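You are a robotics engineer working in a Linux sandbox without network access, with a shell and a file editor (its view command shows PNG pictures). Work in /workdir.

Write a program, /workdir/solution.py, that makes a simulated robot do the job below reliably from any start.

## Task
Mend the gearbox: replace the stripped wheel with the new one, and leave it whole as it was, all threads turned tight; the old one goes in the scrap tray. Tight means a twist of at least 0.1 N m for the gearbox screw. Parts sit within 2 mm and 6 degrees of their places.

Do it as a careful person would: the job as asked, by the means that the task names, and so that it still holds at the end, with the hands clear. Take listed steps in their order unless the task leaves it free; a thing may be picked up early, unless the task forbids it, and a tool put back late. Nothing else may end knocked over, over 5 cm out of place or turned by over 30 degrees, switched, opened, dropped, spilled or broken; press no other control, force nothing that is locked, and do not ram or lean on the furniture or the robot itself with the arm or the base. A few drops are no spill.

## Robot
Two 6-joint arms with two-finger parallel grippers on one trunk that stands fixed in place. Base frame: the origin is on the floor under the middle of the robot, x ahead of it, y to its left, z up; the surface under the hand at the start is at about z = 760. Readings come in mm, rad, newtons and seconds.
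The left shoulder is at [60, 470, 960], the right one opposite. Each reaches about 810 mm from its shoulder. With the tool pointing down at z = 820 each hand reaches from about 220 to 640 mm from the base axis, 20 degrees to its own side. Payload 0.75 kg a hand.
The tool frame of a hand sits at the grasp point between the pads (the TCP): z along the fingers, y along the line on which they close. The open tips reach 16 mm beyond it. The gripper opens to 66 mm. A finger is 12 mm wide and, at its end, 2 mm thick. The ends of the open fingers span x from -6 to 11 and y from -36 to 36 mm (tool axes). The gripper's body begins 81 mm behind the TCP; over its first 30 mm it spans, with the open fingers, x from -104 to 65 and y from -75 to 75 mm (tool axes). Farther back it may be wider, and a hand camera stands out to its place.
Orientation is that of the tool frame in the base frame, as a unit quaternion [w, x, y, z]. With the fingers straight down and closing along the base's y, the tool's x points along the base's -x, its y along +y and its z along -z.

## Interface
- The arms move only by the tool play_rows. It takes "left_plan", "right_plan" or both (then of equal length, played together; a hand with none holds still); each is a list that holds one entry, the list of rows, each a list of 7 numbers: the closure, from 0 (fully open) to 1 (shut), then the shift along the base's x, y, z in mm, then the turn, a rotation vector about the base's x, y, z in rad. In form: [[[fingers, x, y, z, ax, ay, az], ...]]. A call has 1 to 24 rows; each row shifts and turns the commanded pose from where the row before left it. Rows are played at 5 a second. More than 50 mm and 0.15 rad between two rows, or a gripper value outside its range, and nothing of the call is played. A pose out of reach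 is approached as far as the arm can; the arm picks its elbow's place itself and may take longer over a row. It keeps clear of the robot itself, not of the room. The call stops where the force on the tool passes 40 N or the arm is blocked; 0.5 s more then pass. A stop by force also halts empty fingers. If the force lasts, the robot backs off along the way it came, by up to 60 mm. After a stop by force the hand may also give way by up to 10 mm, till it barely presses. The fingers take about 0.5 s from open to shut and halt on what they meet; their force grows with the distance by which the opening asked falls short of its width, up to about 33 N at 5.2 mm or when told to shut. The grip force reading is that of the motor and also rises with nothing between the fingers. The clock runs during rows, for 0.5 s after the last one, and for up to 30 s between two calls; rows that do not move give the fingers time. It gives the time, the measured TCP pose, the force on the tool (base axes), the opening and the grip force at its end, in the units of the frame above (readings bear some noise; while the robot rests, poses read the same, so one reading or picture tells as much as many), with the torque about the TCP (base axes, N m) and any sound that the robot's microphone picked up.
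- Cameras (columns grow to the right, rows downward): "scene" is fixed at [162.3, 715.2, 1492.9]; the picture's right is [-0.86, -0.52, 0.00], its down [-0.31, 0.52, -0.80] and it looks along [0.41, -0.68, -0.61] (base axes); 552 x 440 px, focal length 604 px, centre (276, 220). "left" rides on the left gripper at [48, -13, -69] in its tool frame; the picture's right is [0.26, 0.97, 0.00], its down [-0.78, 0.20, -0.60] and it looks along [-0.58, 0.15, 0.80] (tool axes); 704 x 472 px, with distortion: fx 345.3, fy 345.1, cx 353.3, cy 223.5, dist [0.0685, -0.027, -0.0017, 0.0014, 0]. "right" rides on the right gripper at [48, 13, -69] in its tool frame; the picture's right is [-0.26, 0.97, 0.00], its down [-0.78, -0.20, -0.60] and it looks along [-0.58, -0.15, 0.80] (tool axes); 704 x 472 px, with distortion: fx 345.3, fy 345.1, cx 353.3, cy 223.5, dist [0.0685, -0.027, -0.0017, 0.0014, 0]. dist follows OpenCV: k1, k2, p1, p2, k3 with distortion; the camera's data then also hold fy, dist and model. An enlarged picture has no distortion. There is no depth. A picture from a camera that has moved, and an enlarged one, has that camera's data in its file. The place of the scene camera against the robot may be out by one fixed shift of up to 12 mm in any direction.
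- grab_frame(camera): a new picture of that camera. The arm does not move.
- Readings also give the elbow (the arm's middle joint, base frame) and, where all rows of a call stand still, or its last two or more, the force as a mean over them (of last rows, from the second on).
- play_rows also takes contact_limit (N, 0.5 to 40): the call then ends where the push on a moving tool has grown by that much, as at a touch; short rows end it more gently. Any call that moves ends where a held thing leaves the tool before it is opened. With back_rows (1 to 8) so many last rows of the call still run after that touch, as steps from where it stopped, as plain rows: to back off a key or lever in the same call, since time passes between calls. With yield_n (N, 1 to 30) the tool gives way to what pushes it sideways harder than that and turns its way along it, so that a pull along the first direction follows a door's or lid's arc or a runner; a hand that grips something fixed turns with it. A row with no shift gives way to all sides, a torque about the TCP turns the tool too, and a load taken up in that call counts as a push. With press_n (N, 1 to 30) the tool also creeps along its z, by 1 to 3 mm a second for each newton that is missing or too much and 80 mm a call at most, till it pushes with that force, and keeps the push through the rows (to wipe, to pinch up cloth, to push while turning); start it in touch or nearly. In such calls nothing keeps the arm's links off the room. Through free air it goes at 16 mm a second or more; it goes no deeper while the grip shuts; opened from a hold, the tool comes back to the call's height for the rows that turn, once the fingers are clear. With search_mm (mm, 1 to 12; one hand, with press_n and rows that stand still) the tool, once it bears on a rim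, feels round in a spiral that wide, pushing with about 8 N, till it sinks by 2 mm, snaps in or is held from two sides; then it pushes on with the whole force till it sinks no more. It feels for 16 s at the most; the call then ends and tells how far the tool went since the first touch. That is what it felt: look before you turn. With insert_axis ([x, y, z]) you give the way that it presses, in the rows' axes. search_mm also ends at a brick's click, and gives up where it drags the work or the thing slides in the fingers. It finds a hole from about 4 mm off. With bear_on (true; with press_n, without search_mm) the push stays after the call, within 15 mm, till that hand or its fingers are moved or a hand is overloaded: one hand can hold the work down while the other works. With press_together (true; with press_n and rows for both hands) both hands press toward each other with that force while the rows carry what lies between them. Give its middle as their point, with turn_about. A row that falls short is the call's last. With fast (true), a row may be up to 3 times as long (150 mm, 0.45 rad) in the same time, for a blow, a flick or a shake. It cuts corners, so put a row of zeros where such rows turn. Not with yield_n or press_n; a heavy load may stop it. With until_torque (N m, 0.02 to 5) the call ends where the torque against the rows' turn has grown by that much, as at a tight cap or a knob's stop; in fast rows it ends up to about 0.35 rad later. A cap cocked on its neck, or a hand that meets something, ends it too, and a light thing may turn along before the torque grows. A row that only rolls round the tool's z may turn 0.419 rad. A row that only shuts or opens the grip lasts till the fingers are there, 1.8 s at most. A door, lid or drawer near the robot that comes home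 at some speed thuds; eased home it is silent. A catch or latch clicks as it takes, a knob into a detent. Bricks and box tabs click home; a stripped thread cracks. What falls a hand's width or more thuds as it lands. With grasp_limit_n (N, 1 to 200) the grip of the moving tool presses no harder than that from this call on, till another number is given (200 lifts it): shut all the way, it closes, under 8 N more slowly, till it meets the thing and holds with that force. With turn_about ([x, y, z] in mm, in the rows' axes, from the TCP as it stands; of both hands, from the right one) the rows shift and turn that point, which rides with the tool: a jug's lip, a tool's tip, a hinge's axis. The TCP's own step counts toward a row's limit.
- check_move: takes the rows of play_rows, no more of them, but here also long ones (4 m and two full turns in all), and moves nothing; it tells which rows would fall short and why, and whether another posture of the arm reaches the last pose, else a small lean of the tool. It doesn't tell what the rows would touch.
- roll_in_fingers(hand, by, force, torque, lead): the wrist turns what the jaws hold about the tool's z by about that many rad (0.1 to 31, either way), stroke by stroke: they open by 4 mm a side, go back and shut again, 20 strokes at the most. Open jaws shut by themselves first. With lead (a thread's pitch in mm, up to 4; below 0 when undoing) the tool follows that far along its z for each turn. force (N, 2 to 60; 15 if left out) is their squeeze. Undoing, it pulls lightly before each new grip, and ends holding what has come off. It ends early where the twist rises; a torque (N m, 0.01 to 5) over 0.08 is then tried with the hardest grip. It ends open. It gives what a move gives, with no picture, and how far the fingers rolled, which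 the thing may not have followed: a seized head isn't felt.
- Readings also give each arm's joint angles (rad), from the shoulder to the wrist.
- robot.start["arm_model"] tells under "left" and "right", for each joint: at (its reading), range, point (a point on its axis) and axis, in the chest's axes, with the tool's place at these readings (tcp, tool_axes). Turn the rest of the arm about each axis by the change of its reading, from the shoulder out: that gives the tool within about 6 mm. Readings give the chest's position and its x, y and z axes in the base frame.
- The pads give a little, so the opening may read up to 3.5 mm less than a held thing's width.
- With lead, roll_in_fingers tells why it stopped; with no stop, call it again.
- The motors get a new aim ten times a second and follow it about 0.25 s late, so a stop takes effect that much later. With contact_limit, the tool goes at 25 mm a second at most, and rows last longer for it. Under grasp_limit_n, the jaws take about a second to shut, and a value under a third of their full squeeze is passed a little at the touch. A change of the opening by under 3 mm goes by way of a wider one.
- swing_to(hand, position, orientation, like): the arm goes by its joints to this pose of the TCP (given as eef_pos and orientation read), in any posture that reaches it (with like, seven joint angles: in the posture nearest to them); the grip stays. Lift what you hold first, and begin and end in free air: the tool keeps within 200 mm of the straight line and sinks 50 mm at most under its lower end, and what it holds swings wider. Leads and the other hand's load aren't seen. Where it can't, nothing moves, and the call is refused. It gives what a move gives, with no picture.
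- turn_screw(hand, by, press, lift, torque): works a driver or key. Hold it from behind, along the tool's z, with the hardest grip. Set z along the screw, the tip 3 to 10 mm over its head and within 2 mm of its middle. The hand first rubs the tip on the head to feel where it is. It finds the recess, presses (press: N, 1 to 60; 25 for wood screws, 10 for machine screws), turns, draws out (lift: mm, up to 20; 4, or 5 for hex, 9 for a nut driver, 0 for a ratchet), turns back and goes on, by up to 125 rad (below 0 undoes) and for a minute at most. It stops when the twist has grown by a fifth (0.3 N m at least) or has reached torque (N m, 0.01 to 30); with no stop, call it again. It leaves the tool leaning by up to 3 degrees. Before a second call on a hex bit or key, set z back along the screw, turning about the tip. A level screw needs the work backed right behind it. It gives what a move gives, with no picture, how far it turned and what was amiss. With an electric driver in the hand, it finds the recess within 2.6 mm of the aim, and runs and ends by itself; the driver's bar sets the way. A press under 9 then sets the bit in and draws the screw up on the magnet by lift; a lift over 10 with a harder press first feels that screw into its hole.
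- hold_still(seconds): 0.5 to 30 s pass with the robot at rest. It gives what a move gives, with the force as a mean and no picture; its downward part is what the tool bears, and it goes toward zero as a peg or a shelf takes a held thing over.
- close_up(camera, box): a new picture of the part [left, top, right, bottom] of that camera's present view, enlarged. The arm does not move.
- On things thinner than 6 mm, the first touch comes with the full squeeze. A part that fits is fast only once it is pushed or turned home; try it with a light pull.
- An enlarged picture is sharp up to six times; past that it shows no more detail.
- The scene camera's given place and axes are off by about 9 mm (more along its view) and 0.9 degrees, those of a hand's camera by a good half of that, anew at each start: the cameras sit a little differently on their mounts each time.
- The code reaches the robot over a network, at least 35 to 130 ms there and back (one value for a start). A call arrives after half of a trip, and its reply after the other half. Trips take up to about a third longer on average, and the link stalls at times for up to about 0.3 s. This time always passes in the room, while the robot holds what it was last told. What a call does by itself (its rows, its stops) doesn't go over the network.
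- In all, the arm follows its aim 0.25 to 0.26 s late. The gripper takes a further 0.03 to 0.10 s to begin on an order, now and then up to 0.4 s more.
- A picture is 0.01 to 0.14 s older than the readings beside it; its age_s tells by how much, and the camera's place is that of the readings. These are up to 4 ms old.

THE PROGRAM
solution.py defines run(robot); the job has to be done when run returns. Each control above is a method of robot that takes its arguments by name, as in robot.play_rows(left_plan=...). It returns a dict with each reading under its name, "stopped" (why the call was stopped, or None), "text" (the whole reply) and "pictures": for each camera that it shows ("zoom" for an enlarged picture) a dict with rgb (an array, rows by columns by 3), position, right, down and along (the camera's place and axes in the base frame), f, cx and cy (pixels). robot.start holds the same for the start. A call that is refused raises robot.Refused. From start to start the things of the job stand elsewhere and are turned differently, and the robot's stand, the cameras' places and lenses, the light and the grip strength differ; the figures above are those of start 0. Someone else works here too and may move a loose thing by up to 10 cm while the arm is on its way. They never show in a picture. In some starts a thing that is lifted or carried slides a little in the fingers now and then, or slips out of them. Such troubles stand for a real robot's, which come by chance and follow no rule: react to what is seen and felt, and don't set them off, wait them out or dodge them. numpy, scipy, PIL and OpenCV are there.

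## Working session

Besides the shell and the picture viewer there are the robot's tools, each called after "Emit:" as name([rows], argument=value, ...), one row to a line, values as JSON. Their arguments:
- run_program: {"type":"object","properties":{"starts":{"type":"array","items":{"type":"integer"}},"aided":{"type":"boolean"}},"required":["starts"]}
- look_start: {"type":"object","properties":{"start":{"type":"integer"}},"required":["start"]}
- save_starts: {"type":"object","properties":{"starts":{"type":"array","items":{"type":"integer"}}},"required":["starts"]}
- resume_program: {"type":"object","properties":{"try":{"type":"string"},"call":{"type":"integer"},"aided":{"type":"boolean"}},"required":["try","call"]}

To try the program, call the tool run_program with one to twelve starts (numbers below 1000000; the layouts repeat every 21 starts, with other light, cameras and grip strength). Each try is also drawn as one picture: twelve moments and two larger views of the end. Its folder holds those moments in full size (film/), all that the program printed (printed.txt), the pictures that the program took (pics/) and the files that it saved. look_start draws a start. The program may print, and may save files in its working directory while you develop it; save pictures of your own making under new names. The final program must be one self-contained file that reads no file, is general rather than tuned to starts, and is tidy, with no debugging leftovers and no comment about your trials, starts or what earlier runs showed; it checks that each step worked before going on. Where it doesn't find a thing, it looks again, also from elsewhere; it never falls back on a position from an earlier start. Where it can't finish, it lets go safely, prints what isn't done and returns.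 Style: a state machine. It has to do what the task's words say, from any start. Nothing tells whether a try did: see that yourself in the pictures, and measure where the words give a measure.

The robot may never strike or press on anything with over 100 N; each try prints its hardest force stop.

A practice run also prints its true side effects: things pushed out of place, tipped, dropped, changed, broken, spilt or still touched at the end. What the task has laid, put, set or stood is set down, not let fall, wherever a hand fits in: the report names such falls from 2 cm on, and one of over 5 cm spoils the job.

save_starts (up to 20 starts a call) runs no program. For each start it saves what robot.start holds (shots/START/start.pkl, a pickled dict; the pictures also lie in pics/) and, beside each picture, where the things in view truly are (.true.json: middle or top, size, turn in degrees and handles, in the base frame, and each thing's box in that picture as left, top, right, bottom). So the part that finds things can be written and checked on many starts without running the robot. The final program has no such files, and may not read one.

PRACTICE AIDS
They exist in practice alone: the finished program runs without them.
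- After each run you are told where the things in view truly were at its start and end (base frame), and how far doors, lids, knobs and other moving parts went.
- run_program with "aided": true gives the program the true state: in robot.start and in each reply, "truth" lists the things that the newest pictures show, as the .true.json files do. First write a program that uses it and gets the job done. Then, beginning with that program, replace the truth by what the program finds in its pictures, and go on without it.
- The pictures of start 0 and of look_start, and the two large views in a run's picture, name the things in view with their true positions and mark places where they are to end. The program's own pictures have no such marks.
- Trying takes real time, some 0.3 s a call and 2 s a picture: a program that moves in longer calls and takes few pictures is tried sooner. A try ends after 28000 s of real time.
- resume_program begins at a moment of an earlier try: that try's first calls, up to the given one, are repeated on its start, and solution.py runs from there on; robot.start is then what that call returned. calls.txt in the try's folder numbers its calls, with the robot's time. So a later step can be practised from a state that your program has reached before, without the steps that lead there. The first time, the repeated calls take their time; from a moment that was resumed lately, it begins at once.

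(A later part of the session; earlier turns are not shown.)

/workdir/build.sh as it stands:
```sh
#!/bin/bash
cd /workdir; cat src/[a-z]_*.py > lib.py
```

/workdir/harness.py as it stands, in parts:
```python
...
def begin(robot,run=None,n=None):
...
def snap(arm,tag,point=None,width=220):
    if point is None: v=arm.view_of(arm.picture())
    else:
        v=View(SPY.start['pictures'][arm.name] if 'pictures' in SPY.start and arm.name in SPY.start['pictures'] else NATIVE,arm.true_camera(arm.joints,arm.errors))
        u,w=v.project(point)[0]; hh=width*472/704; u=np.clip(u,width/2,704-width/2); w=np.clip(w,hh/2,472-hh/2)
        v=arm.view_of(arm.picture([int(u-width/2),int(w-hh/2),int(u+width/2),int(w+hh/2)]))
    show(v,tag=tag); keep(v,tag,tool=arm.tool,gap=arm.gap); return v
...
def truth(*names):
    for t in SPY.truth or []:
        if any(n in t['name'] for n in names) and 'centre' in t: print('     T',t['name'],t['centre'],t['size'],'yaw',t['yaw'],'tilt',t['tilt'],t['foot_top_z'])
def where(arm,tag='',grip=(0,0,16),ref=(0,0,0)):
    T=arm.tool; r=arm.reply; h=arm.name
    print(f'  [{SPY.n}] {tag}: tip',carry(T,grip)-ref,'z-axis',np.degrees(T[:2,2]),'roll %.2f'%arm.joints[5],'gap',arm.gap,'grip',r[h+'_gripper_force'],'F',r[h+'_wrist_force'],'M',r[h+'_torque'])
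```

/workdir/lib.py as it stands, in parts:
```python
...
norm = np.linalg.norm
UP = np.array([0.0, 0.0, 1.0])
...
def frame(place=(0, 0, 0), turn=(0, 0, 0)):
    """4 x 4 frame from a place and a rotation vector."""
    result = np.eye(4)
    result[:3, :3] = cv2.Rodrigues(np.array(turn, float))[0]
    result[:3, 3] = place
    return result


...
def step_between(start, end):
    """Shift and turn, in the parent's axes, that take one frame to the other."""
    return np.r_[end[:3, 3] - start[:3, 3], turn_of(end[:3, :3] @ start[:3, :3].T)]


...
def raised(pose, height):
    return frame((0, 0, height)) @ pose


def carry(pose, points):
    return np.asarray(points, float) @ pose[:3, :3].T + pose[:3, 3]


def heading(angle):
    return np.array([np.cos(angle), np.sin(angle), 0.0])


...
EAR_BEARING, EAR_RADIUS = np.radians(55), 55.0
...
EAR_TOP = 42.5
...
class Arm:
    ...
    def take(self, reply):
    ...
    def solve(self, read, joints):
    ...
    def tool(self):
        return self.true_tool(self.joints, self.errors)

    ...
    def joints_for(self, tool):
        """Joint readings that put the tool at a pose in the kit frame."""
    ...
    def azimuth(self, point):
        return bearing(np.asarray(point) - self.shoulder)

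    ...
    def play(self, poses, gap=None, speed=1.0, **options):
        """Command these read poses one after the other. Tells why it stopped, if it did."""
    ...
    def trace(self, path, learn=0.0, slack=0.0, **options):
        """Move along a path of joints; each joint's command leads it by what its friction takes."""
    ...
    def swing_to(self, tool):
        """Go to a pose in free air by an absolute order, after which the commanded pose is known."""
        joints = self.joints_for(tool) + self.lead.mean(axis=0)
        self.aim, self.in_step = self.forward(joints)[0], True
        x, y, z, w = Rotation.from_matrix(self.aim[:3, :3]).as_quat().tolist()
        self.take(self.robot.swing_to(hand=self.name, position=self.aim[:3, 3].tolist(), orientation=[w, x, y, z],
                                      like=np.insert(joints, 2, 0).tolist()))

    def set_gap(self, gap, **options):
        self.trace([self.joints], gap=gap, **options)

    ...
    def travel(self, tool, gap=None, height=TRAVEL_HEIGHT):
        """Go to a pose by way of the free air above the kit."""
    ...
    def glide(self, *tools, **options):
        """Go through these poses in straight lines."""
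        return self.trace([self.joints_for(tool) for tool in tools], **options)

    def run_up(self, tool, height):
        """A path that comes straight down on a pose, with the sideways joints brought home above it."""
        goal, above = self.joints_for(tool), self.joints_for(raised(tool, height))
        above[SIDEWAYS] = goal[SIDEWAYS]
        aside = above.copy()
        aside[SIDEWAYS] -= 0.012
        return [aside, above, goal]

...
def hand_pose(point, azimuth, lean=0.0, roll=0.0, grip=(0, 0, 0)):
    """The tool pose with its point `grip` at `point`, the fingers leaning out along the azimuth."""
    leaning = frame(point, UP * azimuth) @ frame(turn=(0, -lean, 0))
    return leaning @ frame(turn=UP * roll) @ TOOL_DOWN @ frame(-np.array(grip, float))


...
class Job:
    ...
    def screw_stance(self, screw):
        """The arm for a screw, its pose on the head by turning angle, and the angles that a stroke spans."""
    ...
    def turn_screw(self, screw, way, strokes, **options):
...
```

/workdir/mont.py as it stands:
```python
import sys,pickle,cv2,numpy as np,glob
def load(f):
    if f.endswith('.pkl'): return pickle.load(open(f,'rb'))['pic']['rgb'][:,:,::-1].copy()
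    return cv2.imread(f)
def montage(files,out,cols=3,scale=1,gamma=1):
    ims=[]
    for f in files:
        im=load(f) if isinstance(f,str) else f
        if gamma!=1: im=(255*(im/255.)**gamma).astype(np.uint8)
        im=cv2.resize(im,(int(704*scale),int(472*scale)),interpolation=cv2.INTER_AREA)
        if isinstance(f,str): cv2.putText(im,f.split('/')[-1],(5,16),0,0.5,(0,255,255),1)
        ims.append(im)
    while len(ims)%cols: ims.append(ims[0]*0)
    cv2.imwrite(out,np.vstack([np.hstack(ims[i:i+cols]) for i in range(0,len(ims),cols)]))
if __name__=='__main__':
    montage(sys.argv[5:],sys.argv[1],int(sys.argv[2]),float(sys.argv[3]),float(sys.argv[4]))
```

Emit:
resume_program(try="013_start0", call=24, aided=true)

```text
start 0: the program ran to its end; ended at 88 s after 10 calls; force stops 0; side effects: none; picture: runs/019_start0/film.png
truly, at the start (base frame, mm): wheel middle [479.0, 178.0, 786.0], turned 69.0 degrees; gearbox cover middle [405.0, -10.0, 824.0], turned -125.0 degrees; gearbox screw middle [437.0, 35.0, 812.0], turned -90.0 degrees; gearbox screw middle [374.0, -55.0, 812.0], turned -90.0 degrees; scrap top [500.0, -280.0, 776.0], turned -90.0 degrees; yellow stubby screwdriver middle [375.0, -261.0, 820.0], turned 96.0 degrees; spare wiper motor middle [423.0, -69.0, 802.0], turned -90.0 degrees; gearbox kit board middle [445.0, -30.0, 784.0], turned -90.0 degrees; scrap tray middle [500.0, -280.0, 785.0], turned -90.0 degrees; red motor switch middle [638.0, -260.0, 878.0], turned to 12.0 degrees (shut -12.0, open 12.0); black switch box middle [638.0, -260.0, 865.0], turned -90.0 degrees
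truly, at the end (base frame, mm): wheel middle [479.0, 178.0, 786.0], turned 69.0 degrees; gearbox cover middle [405.0, -10.0, 824.0], turned -125.0 degrees; gearbox screw middle [437.0, 35.0, 812.0], turned -90.0 degrees; gearbox screw middle [374.0, -55.0, 812.0], turned -90.0 degrees; yellow stubby screwdriver middle [375.0, -261.0, 820.0], turned 96.0 degrees; scrap tray middle [500.0, -280.0, 785.0], turned -90.0 degrees; red motor switch middle [638.0, -260.0, 878.0], turned to 12.0 degrees (shut -12.0, open 12.0); spare wiper motor middle [423.0, -69.0, 802.0], turned -90.0 degrees; black switch box middle [638.0, -260.0, 865.0], turned -90.0 degrees; gearbox kit board middle [445.0, -30.0, 784.0], turned -90.0 degrees; red supply lead middle [650.0, -400.0, 861.0]; red battery lead middle [693.0, -100.0, 880.0]; black battery lead middle [751.0, -277.0, 895.0]; loose-ended white wire middle [754.0, -324.0, 880.0]; yellow pointer middle [737.0, -390.0, 901.0], turned to 97.0 degrees (shut 0.0, open 140.0); black test lead middle [669.0, -493.0, 871.0]
truly, parts that move: red motor switch turns from -12 (shut) to 12 (open) degrees: 12 at the start, 12 to 12 on the way, 12 at the end; yellow pointer turns from 0 (shut) to 140 (open) degrees: 97 at the start, 97 to 97 on the way, 97 at the end
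  [26] board right True n=73 share=0.90 dev=1.0 tip-innov [0.15 0.77 0.01] resid [0.03 0.42 0.11]
  [28] board right True n=172 share=1.00 dev=0.9 tip-innov [-0.42  0.17  0.24] resid [-0.19  0.14  0.19]
  [31] board right True n=65 share=0.94 dev=1.0 tip-innov [ 0.05 -0.6  -0.31] resid [ 0.05 -0.33 -0.21]
  [34] board right True n=76 share=0.85 dev=1.0 tip-innov [-0.61 -0.12 -0.25] resid [-0.45 -0.07 -0.15]
     T yellow stubby screwdriver [375.0, -261.0, 820.0] [95.0, 36.0, 33.0] yaw 96.0 tilt 83 [771.0, 869.0]
END calls 34 t 87.9
```

```bash
cd /workdir; python3 mont.py v/m.png 2 1.2 0.8 runs/019_start0/v0*_d.jpg
```

```text
(no output)
```

View /workdir/v/m.png

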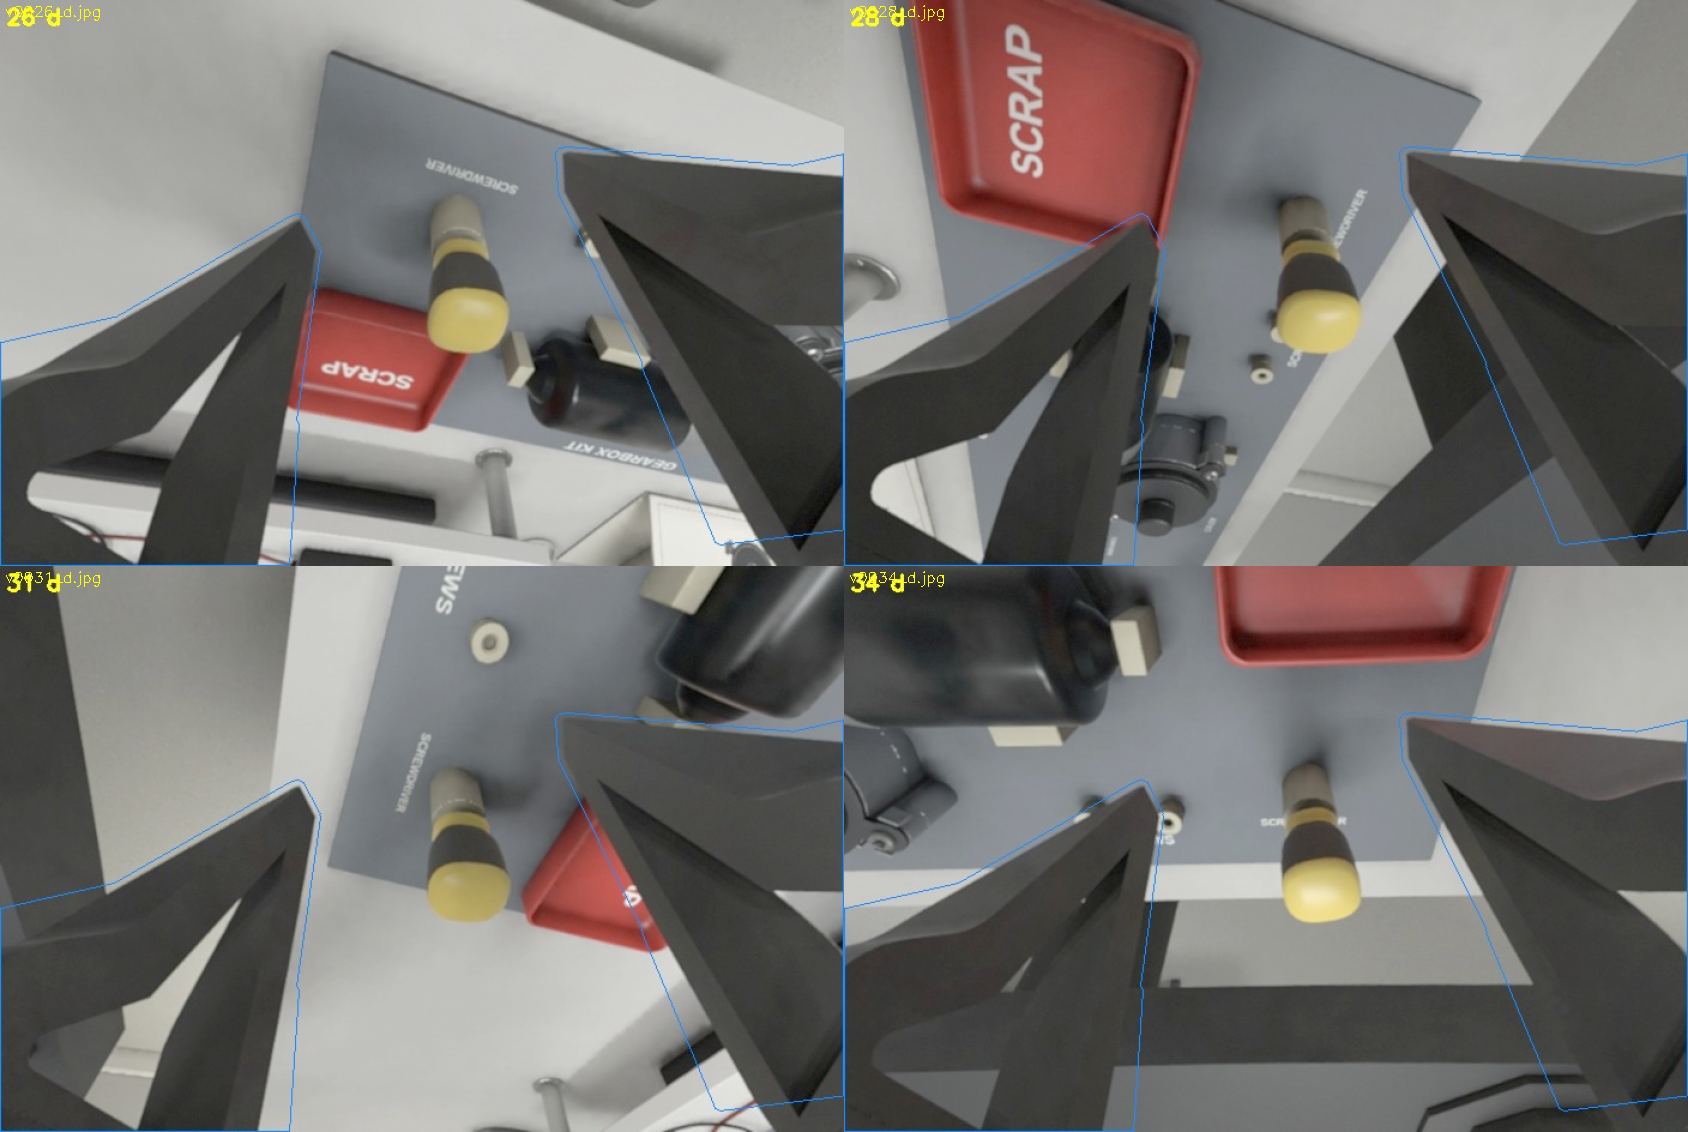

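```bash
cd /workdir; cat > solution.py <<'E'
import sys; sys.path.insert(0,'/workdir')
from harness import *
@guarded
def run(robot):
    job=begin(robot,'019_start0',34)
    a=job.arms['right']
    tilt=frame(turn=np.radians(7)*heading(np.radians(6)))
    C=np.array([-30,-251,48.]); G=frame(C)@tilt
    az=a.azimuth(C)
    def at(h): return G@hand_pose(UP*h,0,roll=0,grip=(3,0,0))
    print(at(30))
    a.travel(at(80),gap=50); snap(a,'d')
    a.glide(at(55),at(28),learn=0.5); where(a,ref=C); snap(a,'d'); truth('driver')
    a.set_gap(0); where(a,ref=C); snap(a,'d'); truth('driver')
    a.glide(at(50),at(75),at(100)); where(a,ref=C); snap(a,'d'); truth('driver')
    S=-55*heading(EAR_BEARING)
    a.travel(hand_pose(S+UP*150,a.azimuth(S),grip=(3,0,0)),height=160); where(a,ref=S); snap(a,'d'); truth('driver')
    snap(a,'z',carry(a.tool,(3,0,70)),120)
    p=job.robot.grab_frame(camera='scene')
E
./build.sh
```

```text
(no output)
```

Emit:
resume_program(try="019_start0", call=34, aided=true)

```text
start 0: the program ran to its end; ended at 103 s after 14 calls; force stops 0; side effects: gb driver is still touched; picture: runs/020_start0/film.png
truly, at the start (base frame, mm): wheel middle [479.0, 178.0, 786.0], turned 69.0 degrees; gearbox cover middle [405.0, -10.0, 824.0], turned -125.0 degrees; gearbox screw middle [437.0, 35.0, 812.0], turned -90.0 degrees; gearbox screw middle [374.0, -55.0, 812.0], turned -90.0 degrees; scrap top [500.0, -280.0, 776.0], turned -90.0 degrees; yellow stubby screwdriver middle [375.0, -261.0, 820.0], turned 96.0 degrees; spare wiper motor middle [423.0, -69.0, 802.0], turned -90.0 degrees; gearbox kit board middle [445.0, -30.0, 784.0], turned -90.0 degrees; scrap tray middle [500.0, -280.0, 785.0], turned -90.0 degrees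; red motor switch middle [638.0, -260.0, 878.0], turned to 12.0 degrees (shut -12.0, open 12.0); black switch box middle [638.0, -260.0, 865.0], turned -90.0 degrees
truly, at the end (base frame, mm): wheel middle [479.0, 178.0, 786.0], turned 69.0 degrees; gearbox cover middle [405.0, -10.0, 824.0], turned -125.0 degrees; gearbox screw middle [437.0, 35.0, 812.0], turned -90.0 degrees; gearbox screw middle [374.0, -55.0, 812.0], turned -90.0 degrees; scrap top [500.0, -280.0, 776.0], turned -90.0 degrees; yellow stubby screwdriver middle [371.0, -56.0, 892.0], turned -50.0 degrees; spare wiper motor middle [423.0, -69.0, 802.0], turned -90.0 degrees; gearbox kit board middle [445.0, -30.0, 784.0], turned -90.0 degrees; scrap tray middle [500.0, -280.0, 785.0], turned -90.0 degrees; red battery lead middle [693.0, -100.0, 880.0]; red motor switch middle [638.0, -260.0, 878.0], turned to 12.0 degrees (shut -12.0, open 12.0); black switch box middle [638.0, -260.0, 865.0], turned -90.0 degrees; red crocodile clip middle [759.0, -128.0, 963.0], turned -85.0 degrees; lead battery middle [793.0, -131.0, 908.0], turned -85.0 degrees; black battery lead middle [751.0, -277.0, 895.0]; red supply lead middle [650.0, -400.0, 861.0]
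truly, parts that move: red motor switch turns from -12 (shut) to 12 (open) degrees: 12 at the start, 12 to 12 on the way, 12 at the end; yellow pointer turns from 0 (shut) to 140 (open) degrees: 97 at the start, 97 to 97 on the way, 97 at the end
[[  -1.      0.     -0.01  -26.62]
 [  -0.      0.99    0.12 -254.63]
 [   0.01    0.12   -0.99   77.74]
 [   0.      0.      0.      1.  ]]
  [38] : tip [ 3.34 -0.85 12.03] z-axis [-0.91  6.94] roll 0.44 gap 50.0 grip 0.0 F [0.9, 0.8, 3.0] M [-0.1, 0.04, -0.05]
     T yellow stubby screwdriver [375.0, -261.0, 820.0] [95.0, 36.0, 33.0] yaw 96.0 tilt 83 [771.0, 869.0]
  [40] : tip [ 3.59 -0.87 11.58] z-axis [-0.86  6.95] roll 0.44 gap 30.4 grip 33.4 F [-0.7, 0.7, 0.2] M [-0.04, 0.04, 0.01]
     T yellow stubby screwdriver [375.0, -261.0, 820.0] [95.0, 36.0, 33.0] yaw 98.0 tilt 84 [771.0, 869.0]
  [42] : tip [  4.75 -11.85  82.38] z-axis [-0.47  6.57] roll 0.46 gap 30.3 grip 33.0 F [-1.4, 0.4, -5.6] M [-0.01, -0.08, -0.05]
     T yellow stubby screwdriver [376.0, -272.0, 891.0] [95.0, 36.0, 33.0] yaw 94.0 tilt 85 [842.0, 940.0]
  [45] : tip [  0.39   1.88 132.68] z-axis [-0.1  -0.37] roll 0.03 gap 30.3 grip 33.3 F [-6.6, -10.1, -2.0] M [0.04, 0.05, -0.08]
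     T yellow stubby screwdriver [371.0, -56.0, 893.0] [95.0, 36.0, 33.0] yaw -48.0 tilt 91 [845.0, 941.0]
END calls 48 t 102.5
```

```bash
cd /workdir; python3 mont.py v/m.png 3 0.85 0.8 runs/020_start0/v0*.jpg
```

```text
(no output)
```

View /workdir/v/m.png

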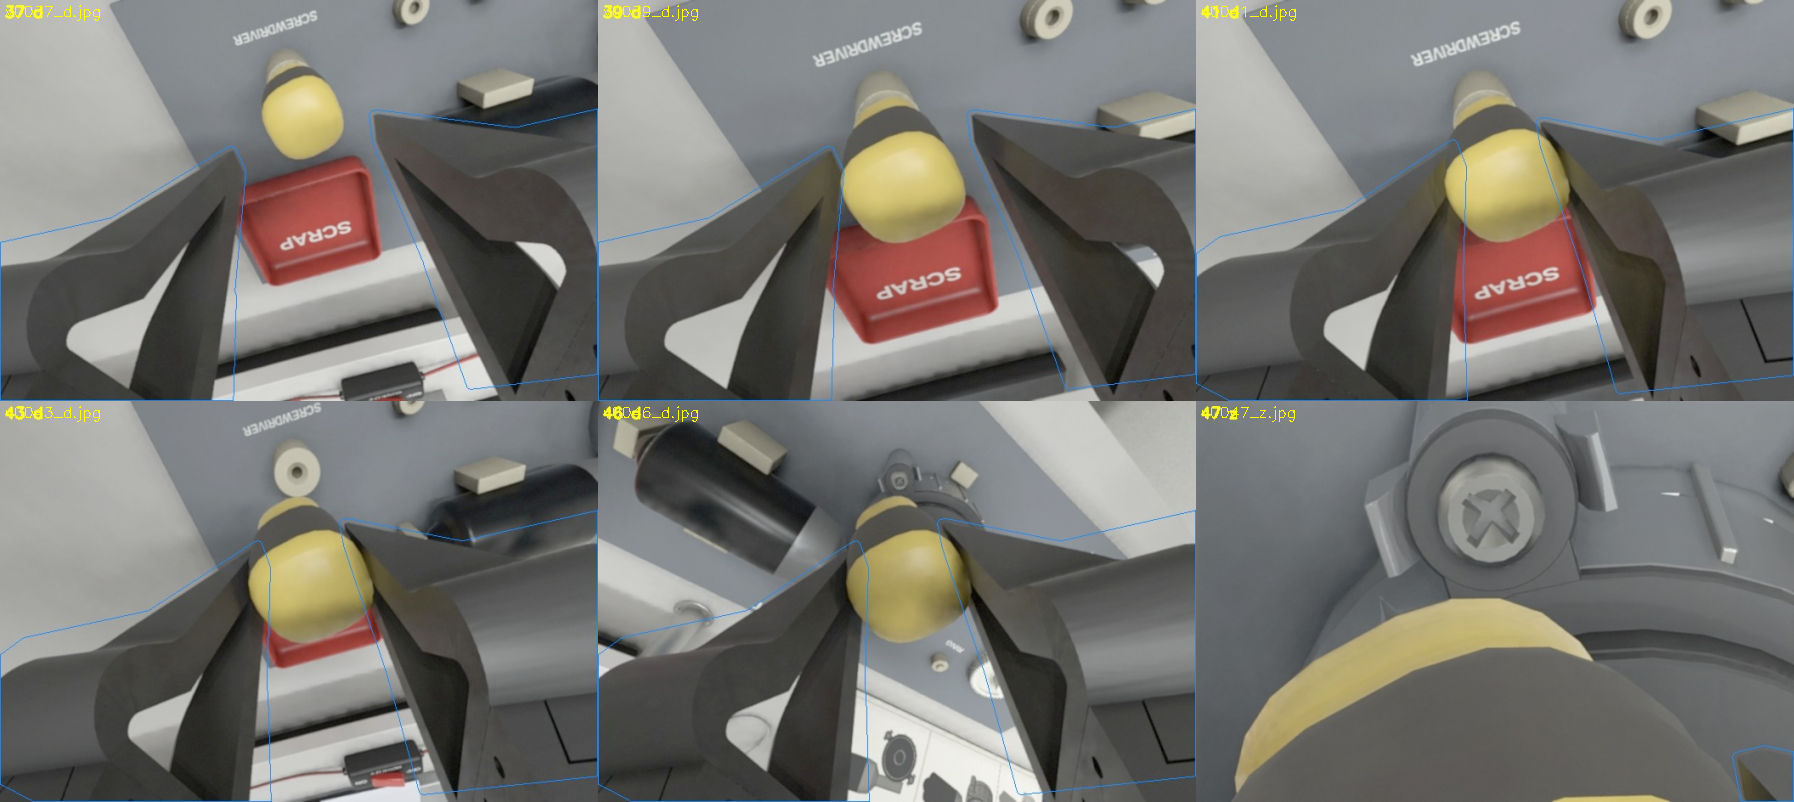

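```bash
cd /workdir; cat > solution.py <<'E'
import sys; sys.path.insert(0,'/workdir')
from harness import *
@guarded
def run(robot):
    job=begin(robot,'020_start0',48)
    a=job.arms['right']
    S=-55*heading(EAR_BEARING)
    T=frame((2.5,1,0))@a.tool
    a.glide(raised(T,-10),raised(T,-20),learn=0.5); where(a,ref=S); snap(a,'d'); truth('driver','screw')
    for tq in (0.05,0.1,0.15,0.2,0.3):
        r=job.robot.turn_screw(hand='right',by=3,press=10,lift=4,torque=tq); a.take(r)
        where(a,ref=S); snap(a,'d'); job.robot.grab_frame(camera='scene'); truth('driver','screw')
E
./build.sh
```

```text
(no output)
```

Emit:
resume_program(try="020_start0", call=48, aided=true)

```text
start 0: the program ran to its end; ended at 227 s after 17 calls; force stops 2, the hardest at 50 N; side effects: gb case is still touched; gb driver is still touched; picture: runs/021_start0/film.png
truly, at the start (base frame, mm): wheel middle [479.0, 178.0, 786.0], turned 69.0 degrees; gearbox cover middle [405.0, -10.0, 824.0], turned -125.0 degrees; gearbox screw middle [437.0, 35.0, 812.0], turned -90.0 degrees; gearbox screw middle [374.0, -55.0, 812.0], turned -90.0 degrees; scrap top [500.0, -280.0, 776.0], turned -90.0 degrees; yellow stubby screwdriver middle [375.0, -261.0, 820.0], turned 96.0 degrees; spare wiper motor middle [423.0, -69.0, 802.0], turned -90.0 degrees; gearbox kit board middle [445.0, -30.0, 784.0], turned -90.0 degrees; scrap tray middle [500.0, -280.0, 785.0], turned -90.0 degrees; red motor switch middle [638.0, -260.0, 878.0], turned to 12.0 degrees (shut -12.0, open 12.0); black switch box middle [638.0, -260.0, 865.0], turned -90.0 degrees
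truly, at the end (base frame, mm): wheel middle [479.0, 179.0, 786.0], turned 69.0 degrees; gearbox cover middle [405.0, -10.0, 824.0], turned -124.0 degrees; gearbox screw middle [373.0, -55.0, 812.0], turned -89.0 degrees; yellow stubby screwdriver middle [343.0, -104.0, 828.0], turned -170.0 degrees; spare wiper motor middle [423.0, -69.0, 802.0], turned -89.0 degrees; gearbox kit board middle [445.0, -30.0, 784.0], turned -90.0 degrees; scrap tray middle [500.0, -280.0, 785.0], turned -90.0 degrees; black switch box middle [638.0, -260.0, 865.0], turned -90.0 degrees; red motor switch middle [638.0, -260.0, 878.0], turned to 12.0 degrees (shut -12.0, open 12.0); red battery lead middle [693.0, -100.0, 880.0]; red supply lead middle [650.0, -400.0, 861.0]; red crocodile clip middle [759.0, -128.0, 963.0], turned -85.0 degrees; black battery lead middle [751.0, -277.0, 895.0]; lead battery middle [793.0, -131.0, 908.0], turned -85.0 degrees; loose-ended white wire middle [754.0, -324.0, 880.0]
truly, parts that move: red motor switch turns from -12 (shut) to 12 (open) degrees: 12 at the start, 12 to 12 on the way, 12 at the end; yellow pointer turns from 0 (shut) to 140 (open) degrees: 97 at the start, 97 to 97 on the way, 97 at the end
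 -54.0, 812.0] [11.0, 11.0, 15.0] yaw -91.0 tilt 0 [804.0, 819.0]
     T yellow stubby screwdriver [384.0, -56.0, 844.0] [95.0, 36.0, 33.0] yaw 30.0 tilt 75 [808.0, 880.0]
  [54] STOP turn_screw: the bit has slid off the head
  [54] turn_screw: turned: 0.0 / stopped: the bit has slid off the head
  [54] : tip [ 23.11 -15.21  53.14] z-axis [27.83 26.97] roll 2.35 gap 29.4 grip 32.6 F [6.1, 6.0, -7.1] M [0.06, 0.08, 0.05]
     T gearbox screw [374.0, -54.0, 812.0] [11.0, 11.0, 15.0] yaw -91.0 tilt 0 [804.0, 819.0]
     T yellow stubby screwdriver [403.0, -64.0, 825.0] [95.0, 36.0, 33.0] yaw 34.0 tilt 69 [790.0, 859.0]
  [57] STOP turn_screw: the bit has slid off the head
  [57] turn_screw: turned: 0.0 / stopped: the bit has slid off the head
  [57] : tip [ 20.54 -41.66  36.37] z-axis [-5.03  3.33] roll 1.47 gap 29.4 grip 33.3 F [9.9, 9.5, -3.7] M [0.03, -0.02, -0.03]
     T gearbox screw [373.0, -54.0, 812.0] [11.0, 11.0, 15.0] yaw -90.0 tilt 0 [804.0, 819.0]
     T yellow stubby screwdriver [383.0, -94.0, 805.0] [95.0, 36.0, 33.0] yaw 150.0 tilt 84 [759.0, 851.0]
  [60] STOP turn_screw: the force on the tool passed its limit at 50 N (the readings are from after the stop); the commanded pose is now the measured one
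  [60] turn_screw: stops so far: 1, the hardest at 50 N / stopped: the force on the tool passed its limit at 50 N (the readings are from after the stop); the commanded pose is now the measured one / turned: 0.0
  [60] : tip [-11.35 -40.96  49.3 ] z-axis [-34.77  34.33] roll -0.43 gap 29.4 grip 32.8 F [2.8, -0.8, 4.6] M [-0.6, -0.56, -0.59]
     T gearbox screw [373.0, -55.0, 812.0] [11.0, 11.0, 15.0] yaw -89.0 tilt 0 [804.0, 819.0]
     T yellow stubby screwdriver [351.0, -105.0, 820.0] [95.0, 36.0, 33.0] yaw -171.0 tilt 142 [784.0, 855.0]
  [63] STOP turn_screw: the force on the tool passed its limit at 47 N (the readings are from after the stop); the commanded pose is now the measured one
  [63] turn_screw: stops so far: 2, the hardest at 50 N / stopped: the force on the tool passed its limit at 47 N (the readings are from after the stop); the commanded pose is now the measured one / turned: 0.0
  [63] : tip [-19.39 -40.39  56.61] z-axis [-39.56  33.86] roll -0.39 gap 29.4 grip 33.3 F [2.9, 0.0, 3.7] M [-0.46, -0.38, -0.63]
     T gearbox screw [373.0, -55.0, 812.0] [11.0, 11.0, 15.0] yaw -89.0 tilt 0 [804.0, 819.0]
     T yellow stubby screwdriver [343.0, -104.0, 828.0] [95.0, 36.0, 33.0] yaw -170.0 tilt 147 [799.0, 858.0]
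END calls 65 t 226.4
```

```bash
cd /workdir; cat runs/021_start0/printed.txt | grep -v '\[43[4-7]'; cat runs/021_start0/calls.txt | tail -18
```

```text
  [49] : tip [  1.82   3.29 110.25] z-axis [ 0.06 -0.69] roll 0.03 gap 30.5 grip 32.4 F [1.2, 1.4, 2.3] M [-0.03, 0.12, -0.11]
     T gearbox screw [374.0, -55.0, 812.0] [11.0, 11.0, 15.0] yaw -90.0 tilt 0 [804.0, 819.0]
     T yellow stubby screwdriver [372.0, -55.0, 870.0] [95.0, 36.0, 33.0] yaw -55.0 tilt 92 [822.0, 918.0]
  [51] STOP turn_screw: the bit has slid off the head
  [51] turn_screw: turned: 0.227 / stopped: the bit has slid off the head
  [51] : tip [ 3.73 -7.35 73.53] z-axis [30.46 20.51] roll 1.69 gap 29.4 grip 32.6 F [1.5, 2.2, -6.0] M [0.07, 0.03, 0.04]
     T gearbox screw [438.0, 35.0, 812.0] [11.0, 11.0, 15.0] yaw -91.0 tilt 0 [804.0, 819.0]
     T gearbox screw [374.0, -54.0, 812.0] [11.0, 11.0, 15.0] yaw -91.0 tilt 0 [804.0, 819.0]
     T yellow stubby screwdriver [384.0, -56.0, 844.0] [95.0, 36.0, 33.0] yaw 30.0 tilt 75 [808.0, 880.0]
  [54] STOP turn_screw: the bit has slid off the head
  [54] turn_screw: turned: 0.0 / stopped: the bit has slid off the head
  [54] : tip [ 23.11 -15.21  53.14] z-axis [27.83 26.97] roll 2.35 gap 29.4 grip 32.6 F [6.1, 6.0, -7.1] M [0.06, 0.08, 0.05]
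     T gearbox screw [374.0, -54.0, 812.0] [11.0, 11.0, 15.0] yaw -91.0 tilt 0 [804.0, 819.0]
     T yellow stubby screwdriver [403.0, -64.0, 825.0] [95.0, 36.0, 33.0] yaw 34.0 tilt 69 [790.0, 859.0]
  [57] STOP turn_screw: the bit has slid off the head
  [57] turn_screw: turned: 0.0 / stopped: the bit has slid off the head
  [57] : tip [ 20.54 -41.66  36.37] z-axis [-5.03  3.33] roll 1.47 gap 29.4 grip 33.3 F [9.9, 9.5, -3.7] M [0.03, -0.02, -0.03]
     T gearbox screw [373.0, -54.0, 812.0] [11.0, 11.0, 15.0] yaw -90.0 tilt 0 [804.0, 819.0]
     T yellow stubby screwdriver [383.0, -94.0, 805.0] [95.0, 36.0, 33.0] yaw 150.0 tilt 84 [759.0, 851.0]
  [60] STOP turn_screw: the force on the tool passed its limit at 50 N (the readings are from after the stop); the commanded pose is now the measured one
  [60] turn_screw: stops so far: 1, the hardest at 50 N / stopped: the force on the tool passed its limit at 50 N (the readings are from after the stop); the commanded pose is now the measured one / turned: 0.0
  [60] : tip [-11.35 -40.96  49.3 ] z-axis [-34.77  34.33] roll -0.43 gap 29.4 grip 32.8 F [2.8, -0.8, 4.6] M [-0.6, -0.56, -0.59]
     T gearbox screw [373.0, -55.0, 812.0] [11.0, 11.0, 15.0] yaw -89.0 tilt 0 [804.0, 819.0]
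     T yellow stubby screwdriver [351.0, -105.0, 820.0] [95.0, 36.0, 33.0] yaw -171.0 tilt 142 [784.0, 855.0]
  [63] STOP turn_screw: the force on the tool passed its limit at 47 N (the readings are from after the stop); the commanded pose is now the measured one
  [63] turn_screw: stops so far: 2, the hardest at 50 N / stopped: the force on the tool passed its limit at 47 N (the readings are from after the stop); the commanded pose is now the measured one / turned: 0.0
  [63] : tip [-19.39 -40.39  56.61] z-axis [-39.56  33.86] roll -0.39 gap 29.4 grip 33.3 F [2.9, 0.0, 3.7] M [-0.46, -0.38, -0.63]
     T gearbox screw [373.0, -55.0, 812.0] [11.0, 11.0, 15.0] yaw -89.0 tilt 0 [804.0, 819.0]
     T yellow stubby screwdriver [343.0, -104.0, 828.0] [95.0, 36.0, 33.0] yaw -170.0 tilt 147 [799.0, 858.0]
END calls 65 t 226.4
48 103.4 s grab_frame
49 104.6 s play_rows
50 104.7 s grab_frame
51 132.1 s turn_screw
52 132.2 s grab_frame
53 132.3 s grab_frame
54 165.5 s turn_screw
55 165.5 s grab_frame
56 165.6 s grab_frame
57 197.0 s turn_screw
58 197.1 s grab_frame
59 197.2 s grab_frame
60 214.5 s turn_screw
61 214.6 s grab_frame
62 214.7 s grab_frame
63 226.4 s turn_screw
64 226.5 s grab_frame
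65 226.6 s grab_frame
```

```bash
cd /workdir; cat > solution.py <<'E'
import sys; sys.path.insert(0,'/workdir')
import harness
from harness import *
def T_(name):
    return [t for t in harness.SPY.truth if name in t['name']]
def tip():
    t=T_('driver')[0]; ti=np.radians(t['tilt'])
    return np.array(t['centre'])+47.5*(heading(np.radians(t['yaw']))*np.cos(ti)-UP*np.sin(ti))-[405,-10,772]
def series(job,a,S,steps,way=-1):
    T0=a.tool; A0=a.aim; q0=a.joints[5]
    c=a.read[:3,3]+(S+UP*45-T0[:3,3]); ang=0; M=[]
    for d in steps:
        ang+=way*d
        a.play([frame(c,UP*ang)@frame(-c)@A0])
        r=a.reply; h=a.name; M.append(r[h+'_torque'][2])
    print('  Mz',M,'F',r[h+'_wrist_force'],'z',a.tool[2,3],'roll',a.joints[5],'lag',a.solve(a.aim,a.joints)[5]-a.joints[5])
@guarded
def run(robot):
    job=begin(robot,'020_start0',48)
    a=job.arms['right']
    S=-55*heading(EAR_BEARING)
    T=frame((4.5,-0.5,0))@a.tool
    a.glide(raised(T,-10),raised(T,-20),learn=0.5); snap(a,'d'); print(tip()-S)
    for k in range(2):
        T=frame((S-tip())*[1,1,0])@a.tool
        a.trace([a.joints_for(raised(T,8))]+a.run_up(T,8),learn=0.5); snap(a,'d'); print(tip()-S)
    a.glide(raised(T,-12)); where(a,ref=S); snap(a,'d'); print(tip()-S); truth('driver','screw')
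    for k in range(12):
        series(job,a,S,[0.04]*5); snap(a,'d'); print('   tip',tip()-S,[t['yaw'] for t in T_('gearbox screw') if t['centre'][1]<-30],T_('driver')[0]['tilt'])
        if a.reply['right_torque'][2]>0.45: break
E
./build.sh
```

```text
(no output)
```

Emit:
resume_program(try="020_start0", call=48, aided=true)

```text
start 0: the program ran to its end; ended at 158 s after 80 calls; force stops 0; side effects: gb driver is still touched; picture: runs/022_start0/film.png
truly, at the start (base frame, mm): wheel middle [479.0, 178.0, 786.0], turned 69.0 degrees; gearbox cover middle [405.0, -10.0, 824.0], turned -125.0 degrees; gearbox screw middle [437.0, 35.0, 812.0], turned -90.0 degrees; gearbox screw middle [374.0, -55.0, 812.0], turned -90.0 degrees; scrap top [500.0, -280.0, 776.0], turned -90.0 degrees; yellow stubby screwdriver middle [375.0, -261.0, 820.0], turned 96.0 degrees; spare wiper motor middle [423.0, -69.0, 802.0], turned -90.0 degrees; gearbox kit board middle [445.0, -30.0, 784.0], turned -90.0 degrees; scrap tray middle [500.0, -280.0, 785.0], turned -90.0 degrees; red motor switch middle [638.0, -260.0, 878.0], turned to 12.0 degrees (shut -12.0, open 12.0); black switch box middle [638.0, -260.0, 865.0], turned -90.0 degrees
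truly, at the end (base frame, mm): wheel middle [479.0, 178.0, 786.0], turned 69.0 degrees; gearbox cover middle [405.0, -10.0, 824.0], turned -125.0 degrees; gearbox screw middle [373.0, -55.0, 812.0], turned -90.0 degrees; yellow stubby screwdriver middle [373.0, -62.0, 850.0], turned -59.0 degrees; spare wiper motor middle [423.0, -69.0, 802.0], turned -90.0 degrees; gearbox kit board middle [445.0, -30.0, 784.0], turned -90.0 degrees; scrap tray middle [500.0, -280.0, 785.0], turned -90.0 degrees; red battery lead middle [693.0, -100.0, 880.0]; red motor switch middle [638.0, -260.0, 878.0], turned to 12.0 degrees (shut -12.0, open 12.0); black switch box middle [638.0, -260.0, 865.0], turned -90.0 degrees; red crocodile clip middle [759.0, -128.0, 963.0], turned -85.0 degrees; lead battery middle [793.0, -131.0, 908.0], turned -85.0 degrees; black battery lead middle [751.0, -277.0, 895.0]; red supply lead middle [650.0, -400.0, 861.0]
truly, parts that move: red motor switch turns from -12 (shut) to 12 (open) degrees: 12 at the start, 12 to 12 on the way, 12 at the end
[ 0.57 -0.61 50.53]
[-0.36 -0.56 47.53]
[ 1.13 -1.23 47.51]
  [55] : tip [  5.92   1.86 102.06] z-axis [ 0.41 -0.29] roll 0.02 gap 30.4 grip 32.8 F [4.4, 6.0, 12.7] M [-0.39, 0.24, 0.06]
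[ 2.42 -1.13 42.51]
     T gearbox screw [437.0, 35.0, 812.0] [11.0, 11.0, 15.0] yaw -90.0 tilt 0 [804.0, 819.0]
     T gearbox screw [374.0, -55.0, 811.0] [11.0, 11.0, 15.0] yaw -90.0 tilt 0 [804.0, 819.0]
     T yellow stubby screwdriver [376.0, -57.0, 862.0] [95.0, 36.0, 33.0] yaw -81.0 tilt 91 [814.0, 910.0]
  Mz [0.14, 0.11, 0.12, 0.11, 0.15] F [5.4, 4.4, 10.2] z 118.3026077743059 roll 0.21511880878922743 lag 0.012054762421648879
   tip [ 2.35  0.86 42.51] [-90.0] 91
  Mz [0.11, 0.11, 0.07, 0.14, 0.18] F [-1.0, -2.6, 6.8] z 118.13844956088599 roll 0.4189345385094563 lag 0.008931222309702003
   tip [ 3.97  1.65 42.51] [-90.0] 91
  Mz [0.14, 0.15, 0.15, 0.12, 0.13] F [6.2, 7.6, 10.3] z 118.11747366852967 roll 0.614098676808056 lag 0.015310403134214279
   tip [ 3.85  1.5  42.51] [-90.0] 91
  Mz [0.12, 0.15, 0.12, 0.14, 0.11] F [5.7, 7.7, 10.5] z 118.13527166196502 roll 0.8188979916443638 lag 0.012796563283803852
   tip [ 4.55  1.05 42.5 ] [-90.0] 90
  Mz [0.19, 0.12, 0.12, 0.12, 0.08] F [5.9, 6.3, 8.2] z 117.42579483640304 roll 1.0210191676869687 lag 0.013644076032452768
   tip [ 4.55  1.05 42.5 ] [-90.0] 90
  Mz [0.09, 0.11, 0.11, 0.11, 0.09] F [8.1, 9.0, 9.0] z 117.13147945149422 roll 1.2247104349383315 lag 0.013396244629085619
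   tip [ 5.55  0.05 41.5 ] [-90.0] 90
  Mz [0.06, 0.1, 0.09, 0.11, 0.08] F [2.7, 2.3, 2.0] z 110.35098968332466 roll 1.4326653656535928 lag 0.009230222158879364
   tip [ 2.55 -4.95 34.5 ] [-90.0] 90
  Mz [0.07, 0.07, 0.07, 0.1, 0.13] F [-0.1, -0.6, 1.5] z 109.3250754668652 roll 1.6367281276353471 lag 0.009120572637206337
   tip [ 1.55 -4.95 33.5 ] [-90.0] 90
  Mz [0.1, 0.15, 0.12, 0.11, 0.12] F [-0.7, -2.4, 0.1] z 108.36343372173928 roll 1.841006303571977 lag 0.008748027882343967
   tip [ 0.55 -4.95 32.5 ] [-90.0] 90
  Mz [0.11, 0.12, 0.07, 0.12, 0.11] F [2.5, 2.5, 0.7] z 106.52520007245505 roll 2.0418855695934353 lag 0.011609685234373224
   tip [ 0.55 -5.95 30.5 ] [-90.0] 90
  Mz [0.17, 0.09, 0.08, 0.08, 0.11] F [2.4, 2.8, 1.2] z 106.17701321977063 roll 2.2439334551926975 lag 0.012995889024562945
   tip [-0.   -7.64 30.51] [-90.0] 89
  Mz [0.1, 0.12, 0.1, 0.11, 0.1] F [0.5, -0.8, 0.4] z 106.23178627810739 roll 2.444857050626298 lag 0.014966566401017456
   tip [-0.03 -7.66 30.51] [-90.0] 89
END calls 128 t 157.6
```

```bash
cd /workdir; cat runs/022_start0/printed.txt | grep -v '\[43[4-7]'
```

```text
[ 0.57 -0.61 50.53]
[-0.36 -0.56 47.53]
[ 1.13 -1.23 47.51]
  [55] : tip [  5.92   1.86 102.06] z-axis [ 0.41 -0.29] roll 0.02 gap 30.4 grip 32.8 F [4.4, 6.0, 12.7] M [-0.39, 0.24, 0.06]
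[ 2.42 -1.13 42.51]
     T gearbox screw [374.0, -55.0, 811.0] [11.0, 11.0, 15.0] yaw -90.0 tilt 0 [804.0, 819.0]
     T yellow stubby screwdriver [376.0, -57.0, 862.0] [95.0, 36.0, 33.0] yaw -81.0 tilt 91 [814.0, 910.0]
  Mz [0.14, 0.11, 0.12, 0.11, 0.15] F [5.4, 4.4, 10.2] z 118.3026077743059 roll 0.21511880878922743 lag 0.012054762421648879
   tip [ 2.35  0.86 42.51] [-90.0] 91
  Mz [0.11, 0.11, 0.07, 0.14, 0.18] F [-1.0, -2.6, 6.8] z 118.13844956088599 roll 0.4189345385094563 lag 0.008931222309702003
   tip [ 3.97  1.65 42.51] [-90.0] 91
  Mz [0.14, 0.15, 0.15, 0.12, 0.13] F [6.2, 7.6, 10.3] z 118.11747366852967 roll 0.614098676808056 lag 0.015310403134214279
   tip [ 3.85  1.5  42.51] [-90.0] 91
  Mz [0.12, 0.15, 0.12, 0.14, 0.11] F [5.7, 7.7, 10.5] z 118.13527166196502 roll 0.8188979916443638 lag 0.012796563283803852
   tip [ 4.55  1.05 42.5 ] [-90.0] 90
  Mz [0.19, 0.12, 0.12, 0.12, 0.08] F [5.9, 6.3, 8.2] z 117.42579483640304 roll 1.0210191676869687 lag 0.013644076032452768
   tip [ 4.55  1.05 42.5 ] [-90.0] 90
  Mz [0.09, 0.11, 0.11, 0.11, 0.09] F [8.1, 9.0, 9.0] z 117.13147945149422 roll 1.2247104349383315 lag 0.013396244629085619
   tip [ 5.55  0.05 41.5 ] [-90.0] 90
  Mz [0.06, 0.1, 0.09, 0.11, 0.08] F [2.7, 2.3, 2.0] z 110.35098968332466 roll 1.4326653656535928 lag 0.009230222158879364
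   tip [ 2.55 -4.95 34.5 ] [-90.0] 90
  Mz [0.07, 0.07, 0.07, 0.1, 0.13] F [-0.1, -0.6, 1.5] z 109.3250754668652 roll 1.6367281276353471 lag 0.009120572637206337
   tip [ 1.55 -4.95 33.5 ] [-90.0] 90
  Mz [0.1, 0.15, 0.12, 0.11, 0.12] F [-0.7, -2.4, 0.1] z 108.36343372173928 roll 1.841006303571977 lag 0.008748027882343967
   tip [ 0.55 -4.95 32.5 ] [-90.0] 90
  Mz [0.11, 0.12, 0.07, 0.12, 0.11] F [2.5, 2.5, 0.7] z 106.52520007245505 roll 2.0418855695934353 lag 0.011609685234373224
   tip [ 0.55 -5.95 30.5 ] [-90.0] 90
  Mz [0.17, 0.09, 0.08, 0.08, 0.11] F [2.4, 2.8, 1.2] z 106.17701321977063 roll 2.2439334551926975 lag 0.012995889024562945
   tip [-0.   -7.64 30.51] [-90.0] 89
  Mz [0.1, 0.12, 0.1, 0.11, 0.1] F [0.5, -0.8, 0.4] z 106.23178627810739 roll 2.444857050626298 lag 0.014966566401017456
   tip [-0.03 -7.66 30.51] [-90.0] 89
END calls 128 t 157.6
```

```bash
cd /workdir; cat > an1.py <<'E'
import pickle,sys,numpy as np
from viz import *
for run,lo in (('015_start0',105),('016_start0',152),('017_start0',152)):
    S=pickle.load(open(f'runs/{run}/states.pkl','rb')); out=[]
    for n in sorted(S):
        if n<lo: continue
        a=pickle.loads(S[n]).arms['right']
        if a.closure<0.99: continue
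        lag=a.solve(a.aim,a.joints)-a.joints
        out.append((n,lag[5]*1e3,a.reply['right_torque'][2]))
    print(run,' '.join('%d:%.0f/%.2f'%o for o in out))
    o=np.array(out); print(np.polyfit(o[:,1],o[:,2],1), np.std(o[:,2]-np.polyval(np.polyfit(o[:,1],o[:,2],1),o[:,1])))
E
python3 an1.py
```

```text
015_start0 109:-1/0.07 112:16/0.20 117:-3/0.12 119:14/0.15 123:-1/0.00 124:21/0.18 128:3/-0.08 130:7/0.11 134:1/-0.07 136:14/0.12 140:1/-0.06 142:14/0.14 146:3/-0.08 148:12/-0.11 152:6/-0.06 154:25/0.22
[ 0.01 -0.02] 0.08728021267069924
016_start0 152:1/-0.07 153:1/-0.07 154:12/0.01 155:19/0.19 156:18/0.12 157:24/0.15 158:22/0.14 159:21/0.14 160:11/0.06 161:16/0.14 162:16/0.14 163:13/0.11 164:21/0.18 165:12/0.10 166:22/0.16 167:10/0.11 168:20/0.15 169:14/0.11 170:17/0.14 171:13/0.09 172:16/0.11 173:17/0.09 174:17/0.09 175:14/0.07 176:11/0.06 177:15/0.11 178:12/0.11 179:11/0.10 180:11/0.11 181:13/0.10 182:9/0.10 183:9/0.10 184:-4/-0.11 185:-12/-0.14 186:-11/-0.13 187:-3/-0.08 188:-7/-0.11 189:-9/-0.15 190:-8/-0.10 191:-10/-0.13 192:-7/-0.12 193:-8/-0.07 194:0/-0.08 195:-4/-0.09 196:2/-0.10 197:-5/-0.11 198:-2/-0.10 199:7/-0.08 200:-1/-0.14 201:0/-0.09 202:-25/-0.15 203:-125/-0.18 204:-125/-0.18
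[0.   0.01] 0.0882598314399673
017_start0 152:1/-0.07 153:17/0.11 154:17/0.11 155:13/0.15 156:12/0.12 157:10/0.09 158:10/0.09 159:7/0.06 160:3/0.07 161:11/0.17 162:9/0.07 163:9/0.07 164:8/0.10 165:14/0.09 166:12/0.14 167:17/0.07 168:14/0.11 169:19/0.10 170:21/0.10 171:22/0.11 172:22/0.11 173:13/0.10 174:21/0.12 175:18/0.08 176:27/0.20 177:26/0.18 178:21/0.11 179:21/0.14 180:21/0.12 181:21/0.12 182:20/0.16 183:24/0.13 184:24/0.11 185:19/0.11 186:20/0.11 187:17/0.10 188:25/0.21 189:26/0.19 190:26/0.19 191:3/-0.14 192:5/-0.19 193:4/-0.18 194:7/-0.16 195:3/-0.19 196:5/-0.14 197:4/-0.13 198:2/-0.13 199:2/-0.13 200:1/-0.10 201:1/-0.10
[ 0.01 -0.1 ] 0.06863439026466549
```

```bash
cd /workdir; cat > solution.py <<'E'
import sys; sys.path.insert(0,'/workdir')
import harness
from harness import *
def yaw(a,S):
    snap(a,'a',S+UP*45,150); return [t['yaw'] for t in harness.SPY.truth if 'gearbox screw' in t['name'] and t['centre'][1]<-30]
@guarded
def run(robot):
    job=begin(robot,'015_start0',152)
    S=-55*heading(EAR_BEARING); a=job.arms['right']
    T0=a.tool
    a.glide(*[frame(S,UP*-x)@frame(-S)@T0 for x in np.arange(1,11)*0.38],slack=0.03)
    print(yaw(a,S))
    _,pose,span,lean=job.screw_stance(S)
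    shift=np.zeros(3)
    for tq,n in ((0.03,2),(0.05,3),(0.07,3),(0.1,3),(0.13,3),(0.16,3),(0.2,3)):
        a.set_gap(13.5); a.glide(raised(a.tool,15))
        first=1.0
        if not a.in_step: a.swing_to(pose(first,60))
        for attempt in range(4):
            a.trace([a.joints_for(pose(first,60))]+a.run_up(frame(shift)@pose(first,EAR_TOP-1.5),17),gap=15)
            miss=step_between(a.tool,pose(first,EAR_TOP))[:3]; shift[:2]+=0.5*miss[:2]
            if norm(miss[:2])<1.3: break
        a.set_gap(0); T0=a.tool; A0=a.aim; q=a.joints[5]; c=a.read[:3,3]+(S+UP*45-T0[:3,3]); where(a,'gripped',ref=S)
        a.play([frame(c,UP*-0.25*k)@frame(-c)@A0 for k in range(1,n+1)],until_torque=tq)
        where(a,'tq %.2f rolled %.2f'%(tq,a.joints[5]-q),ref=S); print('    yaw',yaw(a,S))
E
./build.sh
```

```text
(no output)
```

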